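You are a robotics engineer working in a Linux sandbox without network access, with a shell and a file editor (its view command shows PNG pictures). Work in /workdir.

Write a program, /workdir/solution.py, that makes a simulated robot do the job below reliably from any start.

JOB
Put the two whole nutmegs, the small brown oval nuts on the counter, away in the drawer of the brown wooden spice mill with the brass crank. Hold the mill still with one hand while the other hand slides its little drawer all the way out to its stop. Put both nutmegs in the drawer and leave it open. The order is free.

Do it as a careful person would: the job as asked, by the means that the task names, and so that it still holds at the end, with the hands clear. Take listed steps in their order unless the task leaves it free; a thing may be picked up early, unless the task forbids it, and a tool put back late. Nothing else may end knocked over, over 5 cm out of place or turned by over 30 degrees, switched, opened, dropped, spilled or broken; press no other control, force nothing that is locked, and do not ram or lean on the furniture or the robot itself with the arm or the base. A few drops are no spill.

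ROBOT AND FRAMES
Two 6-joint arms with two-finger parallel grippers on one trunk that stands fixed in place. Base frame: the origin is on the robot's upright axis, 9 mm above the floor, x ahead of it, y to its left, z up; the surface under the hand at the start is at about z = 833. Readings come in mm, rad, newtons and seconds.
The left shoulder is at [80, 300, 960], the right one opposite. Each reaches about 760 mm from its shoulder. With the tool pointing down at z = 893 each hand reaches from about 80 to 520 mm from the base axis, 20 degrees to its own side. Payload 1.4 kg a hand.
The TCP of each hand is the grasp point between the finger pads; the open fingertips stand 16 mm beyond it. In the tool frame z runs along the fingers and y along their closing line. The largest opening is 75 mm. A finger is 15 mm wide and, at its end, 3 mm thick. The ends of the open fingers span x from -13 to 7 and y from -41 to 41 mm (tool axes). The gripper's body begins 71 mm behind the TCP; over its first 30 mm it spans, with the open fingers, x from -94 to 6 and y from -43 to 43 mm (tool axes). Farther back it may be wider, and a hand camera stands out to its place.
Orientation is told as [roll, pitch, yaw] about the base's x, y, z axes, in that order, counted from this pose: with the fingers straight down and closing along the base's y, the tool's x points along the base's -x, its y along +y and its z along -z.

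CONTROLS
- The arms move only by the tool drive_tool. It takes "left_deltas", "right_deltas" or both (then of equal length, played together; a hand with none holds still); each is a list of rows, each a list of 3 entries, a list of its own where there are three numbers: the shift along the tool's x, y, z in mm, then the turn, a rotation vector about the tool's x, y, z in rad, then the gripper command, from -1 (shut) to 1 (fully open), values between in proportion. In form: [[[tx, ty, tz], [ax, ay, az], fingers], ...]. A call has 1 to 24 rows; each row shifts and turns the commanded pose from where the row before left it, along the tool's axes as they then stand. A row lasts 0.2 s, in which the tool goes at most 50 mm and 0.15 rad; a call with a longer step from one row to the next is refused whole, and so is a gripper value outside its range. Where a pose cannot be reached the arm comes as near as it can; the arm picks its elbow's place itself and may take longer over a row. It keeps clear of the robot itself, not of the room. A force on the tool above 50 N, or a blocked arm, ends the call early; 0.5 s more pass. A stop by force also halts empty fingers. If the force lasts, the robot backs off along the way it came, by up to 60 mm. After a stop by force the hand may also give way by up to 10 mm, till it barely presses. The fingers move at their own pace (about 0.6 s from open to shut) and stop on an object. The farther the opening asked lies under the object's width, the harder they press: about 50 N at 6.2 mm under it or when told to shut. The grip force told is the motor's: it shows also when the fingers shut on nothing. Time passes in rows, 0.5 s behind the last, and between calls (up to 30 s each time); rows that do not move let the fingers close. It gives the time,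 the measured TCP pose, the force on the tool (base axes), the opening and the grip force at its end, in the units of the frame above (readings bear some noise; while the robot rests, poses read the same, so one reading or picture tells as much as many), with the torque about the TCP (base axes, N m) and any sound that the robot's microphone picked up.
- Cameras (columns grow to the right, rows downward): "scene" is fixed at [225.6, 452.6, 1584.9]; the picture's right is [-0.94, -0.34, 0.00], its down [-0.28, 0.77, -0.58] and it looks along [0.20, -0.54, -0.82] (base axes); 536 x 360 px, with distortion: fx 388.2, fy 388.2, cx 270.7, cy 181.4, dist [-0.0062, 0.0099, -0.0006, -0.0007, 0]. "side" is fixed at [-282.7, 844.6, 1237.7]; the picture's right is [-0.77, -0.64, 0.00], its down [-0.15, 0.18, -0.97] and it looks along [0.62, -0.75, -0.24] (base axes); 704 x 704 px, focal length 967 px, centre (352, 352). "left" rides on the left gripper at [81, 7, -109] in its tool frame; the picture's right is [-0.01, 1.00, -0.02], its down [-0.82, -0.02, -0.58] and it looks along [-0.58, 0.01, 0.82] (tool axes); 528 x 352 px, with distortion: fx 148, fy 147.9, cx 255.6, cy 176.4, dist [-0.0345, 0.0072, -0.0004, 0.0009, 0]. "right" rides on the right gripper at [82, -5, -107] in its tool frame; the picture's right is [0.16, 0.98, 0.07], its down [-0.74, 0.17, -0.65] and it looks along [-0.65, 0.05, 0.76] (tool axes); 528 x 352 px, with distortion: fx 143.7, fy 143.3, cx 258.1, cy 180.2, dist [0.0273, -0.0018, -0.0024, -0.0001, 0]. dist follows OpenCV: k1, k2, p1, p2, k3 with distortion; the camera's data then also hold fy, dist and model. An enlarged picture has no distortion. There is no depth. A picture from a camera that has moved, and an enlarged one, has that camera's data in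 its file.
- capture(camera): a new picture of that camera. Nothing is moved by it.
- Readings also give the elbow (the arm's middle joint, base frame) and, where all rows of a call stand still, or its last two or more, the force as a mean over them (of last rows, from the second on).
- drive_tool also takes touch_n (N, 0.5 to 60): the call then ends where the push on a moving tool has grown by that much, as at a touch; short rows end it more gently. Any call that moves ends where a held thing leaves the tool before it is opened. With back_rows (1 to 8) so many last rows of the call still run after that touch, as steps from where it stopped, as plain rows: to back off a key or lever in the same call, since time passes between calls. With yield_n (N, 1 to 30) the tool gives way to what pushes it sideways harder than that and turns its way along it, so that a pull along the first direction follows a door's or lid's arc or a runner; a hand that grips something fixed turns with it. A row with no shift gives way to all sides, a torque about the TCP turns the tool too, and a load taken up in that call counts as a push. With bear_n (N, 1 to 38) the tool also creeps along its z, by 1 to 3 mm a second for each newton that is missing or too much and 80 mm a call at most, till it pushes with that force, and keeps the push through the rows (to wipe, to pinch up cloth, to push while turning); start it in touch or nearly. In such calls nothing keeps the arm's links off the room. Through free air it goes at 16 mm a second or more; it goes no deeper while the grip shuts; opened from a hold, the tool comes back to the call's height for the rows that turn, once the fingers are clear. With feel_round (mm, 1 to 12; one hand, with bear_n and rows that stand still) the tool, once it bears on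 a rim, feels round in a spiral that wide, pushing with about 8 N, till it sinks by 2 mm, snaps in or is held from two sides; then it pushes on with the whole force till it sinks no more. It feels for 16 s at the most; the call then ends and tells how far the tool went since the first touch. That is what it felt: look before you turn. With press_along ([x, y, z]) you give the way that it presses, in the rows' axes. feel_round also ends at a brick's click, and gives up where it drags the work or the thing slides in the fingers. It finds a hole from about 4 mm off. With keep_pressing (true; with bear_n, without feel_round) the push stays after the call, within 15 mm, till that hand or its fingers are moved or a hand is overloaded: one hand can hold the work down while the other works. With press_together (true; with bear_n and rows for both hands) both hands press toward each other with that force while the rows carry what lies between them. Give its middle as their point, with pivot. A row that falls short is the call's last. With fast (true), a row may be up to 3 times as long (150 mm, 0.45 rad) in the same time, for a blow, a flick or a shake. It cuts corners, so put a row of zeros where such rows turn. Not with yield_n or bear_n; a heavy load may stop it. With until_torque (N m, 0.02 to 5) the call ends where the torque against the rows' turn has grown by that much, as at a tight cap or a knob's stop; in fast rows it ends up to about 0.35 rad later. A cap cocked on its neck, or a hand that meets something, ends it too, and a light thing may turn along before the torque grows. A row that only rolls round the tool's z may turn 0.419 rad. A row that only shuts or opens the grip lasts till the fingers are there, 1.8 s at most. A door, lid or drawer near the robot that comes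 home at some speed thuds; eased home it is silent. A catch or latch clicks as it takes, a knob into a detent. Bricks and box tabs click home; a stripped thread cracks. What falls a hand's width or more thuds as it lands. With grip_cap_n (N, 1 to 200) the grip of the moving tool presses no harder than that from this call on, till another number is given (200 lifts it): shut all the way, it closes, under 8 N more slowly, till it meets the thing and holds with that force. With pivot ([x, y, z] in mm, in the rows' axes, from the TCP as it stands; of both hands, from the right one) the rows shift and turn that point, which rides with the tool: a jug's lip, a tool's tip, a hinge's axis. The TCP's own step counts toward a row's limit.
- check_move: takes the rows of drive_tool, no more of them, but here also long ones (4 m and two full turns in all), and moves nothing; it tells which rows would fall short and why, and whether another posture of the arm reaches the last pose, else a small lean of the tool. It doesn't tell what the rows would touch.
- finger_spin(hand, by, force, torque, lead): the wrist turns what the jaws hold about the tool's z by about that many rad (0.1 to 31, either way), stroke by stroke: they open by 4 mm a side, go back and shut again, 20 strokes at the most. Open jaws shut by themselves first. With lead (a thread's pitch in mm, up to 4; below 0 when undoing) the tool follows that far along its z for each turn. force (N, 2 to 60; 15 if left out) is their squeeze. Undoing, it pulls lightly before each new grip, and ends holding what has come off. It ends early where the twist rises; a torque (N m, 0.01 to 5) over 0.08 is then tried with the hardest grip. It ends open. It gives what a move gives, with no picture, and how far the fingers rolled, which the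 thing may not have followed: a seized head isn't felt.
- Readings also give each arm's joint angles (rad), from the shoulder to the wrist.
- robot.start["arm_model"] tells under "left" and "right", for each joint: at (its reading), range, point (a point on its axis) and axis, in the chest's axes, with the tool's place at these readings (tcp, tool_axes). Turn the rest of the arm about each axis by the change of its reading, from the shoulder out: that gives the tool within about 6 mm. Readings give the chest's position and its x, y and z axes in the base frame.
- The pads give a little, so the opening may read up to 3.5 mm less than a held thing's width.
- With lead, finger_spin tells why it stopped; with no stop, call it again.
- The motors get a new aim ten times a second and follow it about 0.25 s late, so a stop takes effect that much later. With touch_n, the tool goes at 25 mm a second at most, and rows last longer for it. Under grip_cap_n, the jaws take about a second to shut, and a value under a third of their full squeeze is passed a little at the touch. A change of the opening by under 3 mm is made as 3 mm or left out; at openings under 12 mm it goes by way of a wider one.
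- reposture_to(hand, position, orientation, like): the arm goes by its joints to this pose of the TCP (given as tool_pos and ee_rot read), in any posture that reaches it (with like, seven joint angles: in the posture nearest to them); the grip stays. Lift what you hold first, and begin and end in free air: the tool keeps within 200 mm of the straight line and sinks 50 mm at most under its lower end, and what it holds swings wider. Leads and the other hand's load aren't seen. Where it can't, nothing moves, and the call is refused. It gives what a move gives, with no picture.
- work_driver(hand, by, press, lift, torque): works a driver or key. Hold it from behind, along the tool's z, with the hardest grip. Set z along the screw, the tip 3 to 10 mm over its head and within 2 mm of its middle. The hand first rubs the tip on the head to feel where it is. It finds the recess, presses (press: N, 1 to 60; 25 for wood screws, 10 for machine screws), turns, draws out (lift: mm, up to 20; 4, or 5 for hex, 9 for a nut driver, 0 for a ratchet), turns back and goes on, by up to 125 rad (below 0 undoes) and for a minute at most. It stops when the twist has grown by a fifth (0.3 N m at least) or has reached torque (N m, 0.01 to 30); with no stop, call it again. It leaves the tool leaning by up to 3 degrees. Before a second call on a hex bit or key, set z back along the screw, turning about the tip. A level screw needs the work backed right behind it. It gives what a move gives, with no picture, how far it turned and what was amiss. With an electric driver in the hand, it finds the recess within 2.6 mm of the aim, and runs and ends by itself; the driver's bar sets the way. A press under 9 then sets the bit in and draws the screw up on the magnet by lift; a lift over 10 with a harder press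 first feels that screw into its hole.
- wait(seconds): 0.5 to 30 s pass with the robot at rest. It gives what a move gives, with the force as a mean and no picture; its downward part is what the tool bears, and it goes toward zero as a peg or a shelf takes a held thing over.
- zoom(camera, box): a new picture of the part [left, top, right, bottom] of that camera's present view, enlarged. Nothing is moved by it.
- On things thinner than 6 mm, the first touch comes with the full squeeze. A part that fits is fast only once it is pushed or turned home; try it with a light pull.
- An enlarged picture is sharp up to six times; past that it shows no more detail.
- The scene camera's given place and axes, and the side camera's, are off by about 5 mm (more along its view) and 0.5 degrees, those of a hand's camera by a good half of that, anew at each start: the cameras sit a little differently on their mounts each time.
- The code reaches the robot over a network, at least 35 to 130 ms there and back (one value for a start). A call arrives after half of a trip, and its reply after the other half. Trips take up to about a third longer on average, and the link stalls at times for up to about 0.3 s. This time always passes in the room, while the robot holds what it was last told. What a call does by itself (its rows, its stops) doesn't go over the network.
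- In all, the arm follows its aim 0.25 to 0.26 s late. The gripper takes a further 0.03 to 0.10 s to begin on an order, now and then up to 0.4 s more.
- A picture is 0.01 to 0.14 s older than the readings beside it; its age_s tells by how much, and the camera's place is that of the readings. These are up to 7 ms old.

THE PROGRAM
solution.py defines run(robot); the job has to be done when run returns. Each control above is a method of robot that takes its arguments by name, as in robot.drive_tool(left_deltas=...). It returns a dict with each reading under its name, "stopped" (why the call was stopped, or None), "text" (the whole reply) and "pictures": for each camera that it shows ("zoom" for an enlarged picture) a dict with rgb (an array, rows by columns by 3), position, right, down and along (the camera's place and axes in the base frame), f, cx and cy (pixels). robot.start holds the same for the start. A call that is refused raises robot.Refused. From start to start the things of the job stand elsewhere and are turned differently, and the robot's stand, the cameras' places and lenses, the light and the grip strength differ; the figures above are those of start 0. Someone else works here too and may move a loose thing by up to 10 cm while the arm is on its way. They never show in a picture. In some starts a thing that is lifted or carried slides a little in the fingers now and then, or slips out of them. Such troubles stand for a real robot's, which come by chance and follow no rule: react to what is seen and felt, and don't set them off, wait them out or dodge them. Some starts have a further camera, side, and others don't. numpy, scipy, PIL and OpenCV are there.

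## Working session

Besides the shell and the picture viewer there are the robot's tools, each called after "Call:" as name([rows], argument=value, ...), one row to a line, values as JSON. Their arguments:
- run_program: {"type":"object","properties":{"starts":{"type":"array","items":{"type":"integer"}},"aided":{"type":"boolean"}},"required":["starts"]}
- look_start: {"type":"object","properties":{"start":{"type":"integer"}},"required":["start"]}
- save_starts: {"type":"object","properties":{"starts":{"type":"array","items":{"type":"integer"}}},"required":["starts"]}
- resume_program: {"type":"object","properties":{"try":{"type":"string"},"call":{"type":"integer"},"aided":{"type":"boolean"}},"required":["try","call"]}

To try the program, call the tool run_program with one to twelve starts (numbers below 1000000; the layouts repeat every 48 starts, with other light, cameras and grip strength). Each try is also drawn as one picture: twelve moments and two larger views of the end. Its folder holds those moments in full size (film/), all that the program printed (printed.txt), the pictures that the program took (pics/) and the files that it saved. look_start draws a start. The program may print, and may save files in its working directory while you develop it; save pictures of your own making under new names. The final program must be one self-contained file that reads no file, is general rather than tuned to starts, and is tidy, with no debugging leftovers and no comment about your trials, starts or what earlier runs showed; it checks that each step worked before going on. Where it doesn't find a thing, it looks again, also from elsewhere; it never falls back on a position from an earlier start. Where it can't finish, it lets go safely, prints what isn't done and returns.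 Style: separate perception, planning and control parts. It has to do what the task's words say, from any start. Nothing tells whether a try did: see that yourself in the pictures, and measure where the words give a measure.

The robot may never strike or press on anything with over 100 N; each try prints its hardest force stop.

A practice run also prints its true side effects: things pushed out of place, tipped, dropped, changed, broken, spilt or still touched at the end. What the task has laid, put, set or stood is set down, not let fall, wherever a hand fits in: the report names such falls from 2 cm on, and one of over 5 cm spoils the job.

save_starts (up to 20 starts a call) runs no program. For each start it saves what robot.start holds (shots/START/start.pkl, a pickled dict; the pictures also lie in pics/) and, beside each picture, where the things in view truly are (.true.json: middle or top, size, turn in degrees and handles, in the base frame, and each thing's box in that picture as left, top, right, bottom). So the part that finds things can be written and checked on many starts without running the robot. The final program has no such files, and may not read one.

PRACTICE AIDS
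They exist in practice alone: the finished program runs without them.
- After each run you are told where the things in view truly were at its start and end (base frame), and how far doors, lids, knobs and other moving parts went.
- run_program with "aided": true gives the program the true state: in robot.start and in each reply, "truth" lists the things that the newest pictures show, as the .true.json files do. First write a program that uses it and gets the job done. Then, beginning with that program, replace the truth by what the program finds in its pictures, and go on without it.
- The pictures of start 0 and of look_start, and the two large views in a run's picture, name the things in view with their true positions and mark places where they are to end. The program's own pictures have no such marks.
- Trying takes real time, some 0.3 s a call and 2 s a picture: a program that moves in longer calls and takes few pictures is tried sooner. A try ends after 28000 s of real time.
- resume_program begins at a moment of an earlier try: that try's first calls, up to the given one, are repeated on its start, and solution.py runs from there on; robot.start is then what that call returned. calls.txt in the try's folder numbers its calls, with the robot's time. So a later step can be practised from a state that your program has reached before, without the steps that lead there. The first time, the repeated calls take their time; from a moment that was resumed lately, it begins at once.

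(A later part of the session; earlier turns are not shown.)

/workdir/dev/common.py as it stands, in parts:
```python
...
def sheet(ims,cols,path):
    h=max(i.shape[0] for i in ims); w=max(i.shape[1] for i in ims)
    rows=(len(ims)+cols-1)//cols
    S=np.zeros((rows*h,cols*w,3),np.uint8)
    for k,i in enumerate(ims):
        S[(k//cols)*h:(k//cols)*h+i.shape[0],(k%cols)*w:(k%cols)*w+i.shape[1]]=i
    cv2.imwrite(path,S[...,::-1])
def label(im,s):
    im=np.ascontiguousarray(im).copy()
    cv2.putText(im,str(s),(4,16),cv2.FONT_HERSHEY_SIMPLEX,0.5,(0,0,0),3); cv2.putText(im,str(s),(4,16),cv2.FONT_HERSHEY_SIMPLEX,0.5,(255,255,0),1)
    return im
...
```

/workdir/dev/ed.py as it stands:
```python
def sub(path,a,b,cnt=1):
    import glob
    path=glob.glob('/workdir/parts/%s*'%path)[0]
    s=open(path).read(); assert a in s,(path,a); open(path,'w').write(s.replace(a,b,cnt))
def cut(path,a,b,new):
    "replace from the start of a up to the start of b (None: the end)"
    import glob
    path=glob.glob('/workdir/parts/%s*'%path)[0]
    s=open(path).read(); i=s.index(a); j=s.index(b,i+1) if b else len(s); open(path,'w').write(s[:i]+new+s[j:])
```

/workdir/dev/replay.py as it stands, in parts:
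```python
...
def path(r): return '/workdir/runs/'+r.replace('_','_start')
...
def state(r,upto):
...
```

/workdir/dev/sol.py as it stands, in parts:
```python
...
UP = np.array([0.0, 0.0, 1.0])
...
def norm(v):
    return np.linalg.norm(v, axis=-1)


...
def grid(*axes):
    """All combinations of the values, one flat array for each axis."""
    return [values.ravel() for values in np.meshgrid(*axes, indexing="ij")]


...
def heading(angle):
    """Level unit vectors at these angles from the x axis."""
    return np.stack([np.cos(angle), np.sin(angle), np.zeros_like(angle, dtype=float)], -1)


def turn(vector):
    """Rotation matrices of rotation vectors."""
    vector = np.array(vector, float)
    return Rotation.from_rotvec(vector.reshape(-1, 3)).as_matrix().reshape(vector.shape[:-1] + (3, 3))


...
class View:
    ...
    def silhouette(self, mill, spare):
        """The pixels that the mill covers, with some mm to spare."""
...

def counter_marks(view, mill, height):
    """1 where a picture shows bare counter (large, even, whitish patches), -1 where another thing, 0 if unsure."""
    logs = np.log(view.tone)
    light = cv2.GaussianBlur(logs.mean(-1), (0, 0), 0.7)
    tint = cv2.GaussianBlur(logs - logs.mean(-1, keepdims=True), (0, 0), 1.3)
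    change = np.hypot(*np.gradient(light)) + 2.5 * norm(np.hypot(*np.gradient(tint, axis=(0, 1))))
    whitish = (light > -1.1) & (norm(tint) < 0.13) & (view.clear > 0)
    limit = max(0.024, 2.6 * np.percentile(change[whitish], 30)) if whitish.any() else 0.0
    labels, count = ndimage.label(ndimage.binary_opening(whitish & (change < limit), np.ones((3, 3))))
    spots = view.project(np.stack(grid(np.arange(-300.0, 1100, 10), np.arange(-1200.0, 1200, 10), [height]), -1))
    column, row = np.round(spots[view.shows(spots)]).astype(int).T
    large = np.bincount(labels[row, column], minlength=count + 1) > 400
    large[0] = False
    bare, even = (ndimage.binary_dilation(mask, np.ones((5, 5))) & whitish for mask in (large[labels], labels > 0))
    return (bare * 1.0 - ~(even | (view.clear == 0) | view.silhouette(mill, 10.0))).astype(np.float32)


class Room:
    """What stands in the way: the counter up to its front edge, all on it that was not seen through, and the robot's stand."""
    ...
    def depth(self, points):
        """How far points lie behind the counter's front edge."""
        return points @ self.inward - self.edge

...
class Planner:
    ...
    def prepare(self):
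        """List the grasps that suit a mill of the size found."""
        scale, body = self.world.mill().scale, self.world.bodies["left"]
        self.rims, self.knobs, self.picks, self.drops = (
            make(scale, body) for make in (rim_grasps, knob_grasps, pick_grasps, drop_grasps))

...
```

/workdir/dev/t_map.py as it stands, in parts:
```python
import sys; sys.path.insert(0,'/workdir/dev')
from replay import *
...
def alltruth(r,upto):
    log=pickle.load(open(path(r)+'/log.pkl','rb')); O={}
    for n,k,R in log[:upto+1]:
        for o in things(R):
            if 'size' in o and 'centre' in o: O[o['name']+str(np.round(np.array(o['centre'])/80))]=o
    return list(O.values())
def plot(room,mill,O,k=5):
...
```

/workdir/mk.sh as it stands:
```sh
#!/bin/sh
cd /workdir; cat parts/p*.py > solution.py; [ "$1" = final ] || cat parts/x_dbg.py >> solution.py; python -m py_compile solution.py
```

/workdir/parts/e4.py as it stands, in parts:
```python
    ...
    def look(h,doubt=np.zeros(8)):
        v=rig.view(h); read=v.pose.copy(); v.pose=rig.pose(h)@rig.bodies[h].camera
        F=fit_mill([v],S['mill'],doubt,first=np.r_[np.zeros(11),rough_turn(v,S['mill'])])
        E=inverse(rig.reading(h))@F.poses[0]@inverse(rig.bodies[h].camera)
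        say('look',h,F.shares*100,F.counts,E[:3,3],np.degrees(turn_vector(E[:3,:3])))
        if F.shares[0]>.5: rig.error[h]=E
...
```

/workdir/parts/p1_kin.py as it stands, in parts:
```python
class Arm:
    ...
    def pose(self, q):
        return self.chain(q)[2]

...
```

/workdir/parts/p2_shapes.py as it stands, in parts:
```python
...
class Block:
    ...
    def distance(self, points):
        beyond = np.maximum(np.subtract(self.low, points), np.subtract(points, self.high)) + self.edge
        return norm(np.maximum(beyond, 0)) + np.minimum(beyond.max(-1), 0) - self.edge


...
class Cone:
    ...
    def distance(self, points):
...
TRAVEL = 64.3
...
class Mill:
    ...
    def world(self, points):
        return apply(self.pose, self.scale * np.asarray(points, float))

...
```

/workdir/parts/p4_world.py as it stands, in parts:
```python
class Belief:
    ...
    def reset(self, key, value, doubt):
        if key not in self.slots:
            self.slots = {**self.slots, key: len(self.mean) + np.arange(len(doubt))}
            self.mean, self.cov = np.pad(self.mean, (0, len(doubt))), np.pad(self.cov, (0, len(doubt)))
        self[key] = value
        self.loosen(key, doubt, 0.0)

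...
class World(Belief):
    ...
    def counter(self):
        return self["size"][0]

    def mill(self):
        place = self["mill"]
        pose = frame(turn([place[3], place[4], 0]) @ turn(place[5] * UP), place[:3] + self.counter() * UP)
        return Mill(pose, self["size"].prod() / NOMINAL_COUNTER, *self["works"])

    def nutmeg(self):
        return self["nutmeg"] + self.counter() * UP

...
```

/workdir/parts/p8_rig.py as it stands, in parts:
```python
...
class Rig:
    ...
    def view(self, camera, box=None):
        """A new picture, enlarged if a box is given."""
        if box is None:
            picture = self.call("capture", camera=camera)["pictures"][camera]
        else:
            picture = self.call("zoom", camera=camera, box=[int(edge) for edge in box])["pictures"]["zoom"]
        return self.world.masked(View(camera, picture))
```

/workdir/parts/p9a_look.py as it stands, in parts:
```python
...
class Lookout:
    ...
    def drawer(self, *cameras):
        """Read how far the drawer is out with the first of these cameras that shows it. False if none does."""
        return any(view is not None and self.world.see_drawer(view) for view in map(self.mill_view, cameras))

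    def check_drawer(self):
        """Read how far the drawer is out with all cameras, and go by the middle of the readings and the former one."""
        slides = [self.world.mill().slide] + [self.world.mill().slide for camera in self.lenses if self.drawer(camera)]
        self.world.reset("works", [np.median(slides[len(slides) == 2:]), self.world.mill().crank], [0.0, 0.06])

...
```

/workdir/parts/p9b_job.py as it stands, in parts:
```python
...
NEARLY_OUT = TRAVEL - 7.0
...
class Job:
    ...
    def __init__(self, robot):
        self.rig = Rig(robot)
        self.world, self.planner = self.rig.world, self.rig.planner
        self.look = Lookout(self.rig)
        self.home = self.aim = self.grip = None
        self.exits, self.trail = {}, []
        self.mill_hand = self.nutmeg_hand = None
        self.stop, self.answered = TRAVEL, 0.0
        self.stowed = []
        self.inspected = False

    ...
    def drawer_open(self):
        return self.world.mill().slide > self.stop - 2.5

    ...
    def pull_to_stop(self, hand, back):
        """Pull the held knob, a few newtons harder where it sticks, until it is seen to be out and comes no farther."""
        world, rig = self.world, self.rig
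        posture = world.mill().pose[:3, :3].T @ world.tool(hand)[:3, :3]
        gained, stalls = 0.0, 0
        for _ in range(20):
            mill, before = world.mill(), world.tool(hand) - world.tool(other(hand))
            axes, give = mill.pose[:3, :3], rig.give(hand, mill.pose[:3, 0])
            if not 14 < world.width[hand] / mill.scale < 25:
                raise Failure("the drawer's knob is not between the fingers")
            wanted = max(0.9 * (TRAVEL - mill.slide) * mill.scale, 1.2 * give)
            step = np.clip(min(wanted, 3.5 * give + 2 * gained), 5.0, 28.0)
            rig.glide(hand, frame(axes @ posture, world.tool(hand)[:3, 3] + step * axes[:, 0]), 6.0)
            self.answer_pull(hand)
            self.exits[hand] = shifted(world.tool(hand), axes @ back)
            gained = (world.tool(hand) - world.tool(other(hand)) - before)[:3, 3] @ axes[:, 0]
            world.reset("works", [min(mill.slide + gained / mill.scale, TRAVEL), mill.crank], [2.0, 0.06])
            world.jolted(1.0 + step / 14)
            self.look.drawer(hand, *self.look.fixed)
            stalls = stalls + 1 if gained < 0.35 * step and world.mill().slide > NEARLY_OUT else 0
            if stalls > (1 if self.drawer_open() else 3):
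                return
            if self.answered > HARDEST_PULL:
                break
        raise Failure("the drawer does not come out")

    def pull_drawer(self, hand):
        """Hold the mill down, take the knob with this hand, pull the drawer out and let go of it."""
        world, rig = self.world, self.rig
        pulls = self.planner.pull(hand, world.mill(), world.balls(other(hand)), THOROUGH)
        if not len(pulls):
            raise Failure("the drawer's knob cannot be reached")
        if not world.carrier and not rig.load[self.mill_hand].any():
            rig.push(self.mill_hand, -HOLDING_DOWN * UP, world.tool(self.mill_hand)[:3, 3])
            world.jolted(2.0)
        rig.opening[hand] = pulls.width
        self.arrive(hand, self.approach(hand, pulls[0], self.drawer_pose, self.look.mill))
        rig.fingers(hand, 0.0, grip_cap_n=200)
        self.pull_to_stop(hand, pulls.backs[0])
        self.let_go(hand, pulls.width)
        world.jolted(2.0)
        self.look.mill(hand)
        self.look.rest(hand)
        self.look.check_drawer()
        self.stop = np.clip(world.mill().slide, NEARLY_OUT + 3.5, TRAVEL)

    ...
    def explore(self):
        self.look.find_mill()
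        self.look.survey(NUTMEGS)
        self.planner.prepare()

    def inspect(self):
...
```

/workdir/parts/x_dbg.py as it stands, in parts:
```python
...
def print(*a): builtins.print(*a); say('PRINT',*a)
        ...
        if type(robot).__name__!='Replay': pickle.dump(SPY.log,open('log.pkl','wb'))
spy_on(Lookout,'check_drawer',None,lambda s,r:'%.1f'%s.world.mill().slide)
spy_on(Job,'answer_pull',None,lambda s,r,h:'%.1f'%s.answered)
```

```bash
cd /workdir && python - <<'EOF'
import sys; sys.path.insert(0,'/workdir/dev')
from ed import *
cut('p9a','    def check_drawer','    def nutmeg(','''    def drawer_reading(self):
        """How far the drawer is out: the middle of what all cameras read and, if they are two, what was believed."""
        slides = [self.world.mill().slide] + [self.world.mill().slide for camera in self.lenses if self.drawer(camera)]
        slide = np.clip(np.median(slides[len(slides) % 2 == 0:]), 0, TRAVEL)
        self.world.reset("works", [slide, self.world.mill().crank], [1.0, 0.06])
        return slide

''')
sub('p9a','and, if they are two, what was believed','and, to break a tie, what was believed')
sub('p9b','self.look.check_drawer()','self.slide = self.look.drawer_reading()',9)
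sub('p9b','return self.world.mill().slide > self.stop - 2.5','return self.slide > self.stop - 2.5')
sub('p9b','if stalls > (1 if self.drawer_open() else 3):','if stalls > (1 if world.mill().slide > TRAVEL - 2.5 else 3):')
sub('p9b','np.clip(world.mill().slide, NEARLY_OUT + 3.5, TRAVEL)','max(self.slide, NEARLY_OUT + 3.5)')
sub('p9b','self.stop, self.answered = TRAVEL, 0.0','self.slide, self.stop, self.answered = 0.0, TRAVEL, 0.0')
sub('p9b','''        self.planner.prepare()
''','''        self.slide = self.look.drawer_reading()
        self.planner.prepare()
''')
sub('x_dbg','check_drawer','drawer_reading')
EOF
./mk.sh; cat > dev/t_cover.py <<'EOF'
"how far true things stick out of the map (rebuilt with the present code)"
from t_map import *
import re
def first_take(r):
    for l in open(path(r)+'/out.txt'):
        m=re.match(r'\s*#(\d+) open_drawer',l)
        if m: return int(m[1])
ims=[]
for r in sys.argv[1:]:
    n=first_take(r); job=state(r,n)
    from lib import *
    w,L=job.world,job.look
    sights=[(v,counter_marks(v,L.first_mill,w.counter())) for v,_ in L.sights]
    room=Room(sights,L.first_mill,w.counter(),job.planner.nutmegs); O=alltruth(r,n); out=[]
    cells=room.origin+10*np.stack(np.meshgrid(range(131),range(221),[0],indexing='ij'),-1)[:,:,0]
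    near=(np.hypot(cells[...,0]-60,abs(cells[...,1])-300)<720)&(room.depth(cells)>30); true=np.zeros(near.shape,bool)
    for o in O:
        if max(o['size'][:2])>450 or abs(o['foot_top_z'][0]-room.height)>30 or 'mill' in o['name'] or o['name']=='nutmeg': continue
        R=turn(np.radians(o['yaw'])*UP); true|=(np.abs((cells-o['centre'])@R)[...,:2]<np.array(o['size'][:2])/2+15).all(-1)
        a,z=grid(np.arange(12)*np.pi/6,[-.4,0,.2]); p=(heading(a)*o['size']/2+z[:,None]*UP*o['size'][2])@R.T+o['centre']
        p=np.vstack([p,o['centre']+UP*o['size'][2]/2]); p=p[np.hypot(p[:,0]-60,abs(p[:,1])-300)<700]
        if len(p) and room.distance(p).max()>12: out.append('%s %.0f (d%.0f)'%(o['name'][:22],room.distance(p).max(),norm((o['centre']-w.mill().pose[:3,3])[:2])))
    print(r,'ghost %d'%((room.tops>3)&near&~true).sum(),out,flush=True); ims.append(label(plot(room,w.mill(),O,4),r))
sheet(ims[:4],2,'/tmp/p.png')
EOF
cd dev; python t_cover.py 013_64 013_48 013_54 013_72 014_97 014_100 014_101 014_105 014_106 014_107 014_108 014_109 014_111 014_129 014_133
```

```text
013_64 ghost 444 ['can of garden peas 39 (d342)']
013_48 ghost 1634 ['bag of nuts 31 (d574)']
013_54 ghost 553 ['bag of nuts 25 (d641)']
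013_72 ghost 222 ['bag of nuts 18 (d877)']
014_97 ghost 792 ['jar of cinnamon 15 (d188)']
014_100 ghost 1117 ['bag of nuts 26 (d642)', 'berry dish 13 (d425)']
014_101 ghost 391 ['can of soup 15 (d310)']
014_105 ghost 325 []
014_106 ghost 994 ['bag of nuts 29 (d798)', 'strawberry 20 (d407)', 'berry dish 27 (d367)']
014_107 ghost 518 []
014_108 ghost 988 []
014_109 ghost 310 []
014_111 ghost 820 ['bag of nuts 21 (d715)']
014_129 ghost 328 ['bag of nuts 15 (d754)']
014_133 ghost 227 []
```

```bash
cd /workdir/dev && cat t_marks.py; python - <<'EOF'
from t_map import *
for o in alltruth('013_64',30):
    if 'can' in o['name']: print(o)
for o in alltruth('014_106',30):
    if 'berry dish' in o['name']: print(o)
EOF
ls /tmp/st_013_64*
```

```text
import sys; sys.path.insert(0,'/workdir/dev')
from replay import *
r,n=sys.argv[1].split(':'); job=state(r,int(n)); P=np.array([*map(float,sys.argv[2:4]),job.world.counter()+40]); import sol as S
ims=[]
for v,m in job.look.sights:
    p=v.project(P)
    if not v.shows(p): continue
    m=S.counter_marks(v,job.look.first_mill,job.world.counter())
    R=int(130*v.focal[0]/np.linalg.norm(P-v.pose[:3,3]))+8; M=np.array([[100/R,0,100-100/R*p[0]],[0,100/R,100-100/R*p[1]]])
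    a=cv2.warpAffine(v.rgb,M,(200,200)).astype(np.uint8); b=cv2.warpAffine(m,M,(200,200),flags=0)
    c=a.copy(); c[b>0]=c[b>0]*[.6,1,.6]; c[b<0]=c[b<0]*.6+[100,0,0]
    ims.append(label(np.vstack([a,c]),v.camera))
sheet(ims,min(len(ims),6),'/tmp/p.png')
{'name': 'can of garden peas', 'centre': [576.0, 201.0, 1009.0], 'size': [77.0, 77.0, 114.0], 'yaw': -58.0, 'tilt': 0, 'foot_top_z': [952.0, 1066.0]}
{'name': 'berry dish', 'centre': [607.0, -543.0, 902.0], 'size': [146.0, 107.0, 24.0], 'yaw': 0.0, 'tilt': 0, 'foot_top_z': [890.0, 915.0]}
/tmp/st_013_64_111.pkl
/tmp/st_013_64_119.pkl
/tmp/st_013_64_131.pkl
/tmp/st_013_64_28.pkl
```

```bash
cd /workdir/dev && python t_marks.py 013_64:28 576 201
```

```text
(no output)
```

View /tmp/p.png

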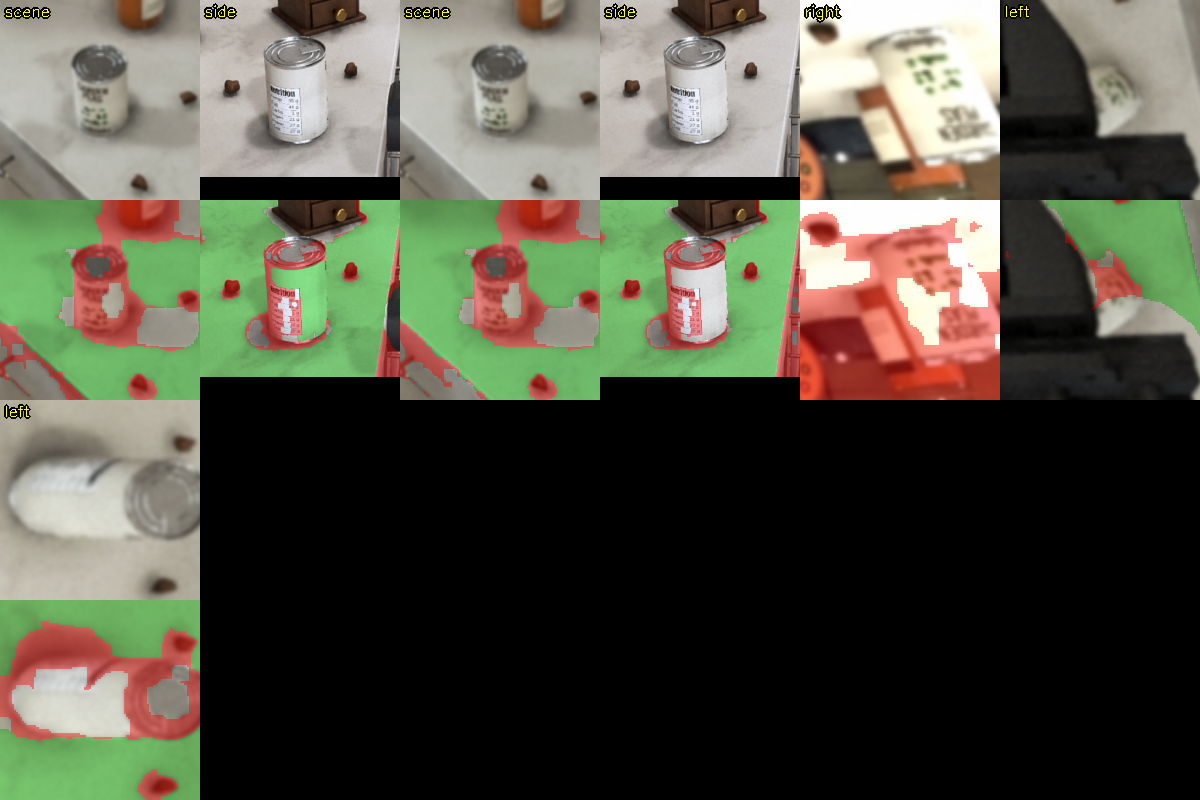

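```bash
cd /workdir && python - <<'EOF'
import sys; sys.path.insert(0,'/workdir/dev')
from ed import *
sub('p5','''    return (bare * 1.0 - ~(even | (view.clear == 0) | view.silhouette(mill, 10.0))).astype(np.float32)
''','''    covered = ~(even | (view.clear == 0) | view.silhouette(mill, 10.0))
    return ((bare & ~compact_hulls(covered)) * 1.0 - covered).astype(np.float32)
''')
sub('p5','''def counter_marks(''','''def compact_hulls(mask):
    """The convex hulls of a mask's compact blobs; they take in the pale flanks that merge with the counter."""
    count, labels, stats, _ = cv2.connectedComponentsWithStats(mask.astype(np.uint8))
    hulls = np.zeros(mask.shape, np.uint8)
    for label in range(1, count):
        _, _, width, height, area = stats[label]
        if area > 60 and max(width, height) < 0.35 * min(mask.shape):
            hull = cv2.convexHull(cv2.findNonZero((labels == label).astype(np.uint8)))
            if cv2.contourArea(hull) < 3.5 * area:
                cv2.fillConvexPoly(hulls, hull, 1)
    return hulls > 0


def counter_marks(''')
EOF
./mk.sh; cd dev; python t_cover.py 013_64 013_48 013_54 013_72 014_97 014_100 014_101 014_105 014_106 014_107 014_108 014_109 014_111 014_129 014_133
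```

```text
013_64 ghost 458 []
013_48 ghost 1614 ['bag of nuts 31 (d574)']
013_54 ghost 553 ['bag of nuts 25 (d641)']
013_72 ghost 222 ['bag of nuts 18 (d877)']
014_97 ghost 801 ['jar of cinnamon 15 (d188)']
014_100 ghost 1118 ['bag of nuts 26 (d642)', 'berry dish 13 (d425)']
014_101 ghost 407 []
014_105 ghost 453 []
014_106 ghost 1002 ['bag of nuts 29 (d798)', 'strawberry 20 (d407)', 'berry dish 27 (d367)']
014_107 ghost 518 []
014_108 ghost 989 []
014_109 ghost 326 []
014_111 ghost 838 ['bag of nuts 21 (d715)']
014_129 ghost 338 ['bag of nuts 13 (d754)']
014_133 ghost 235 []
```

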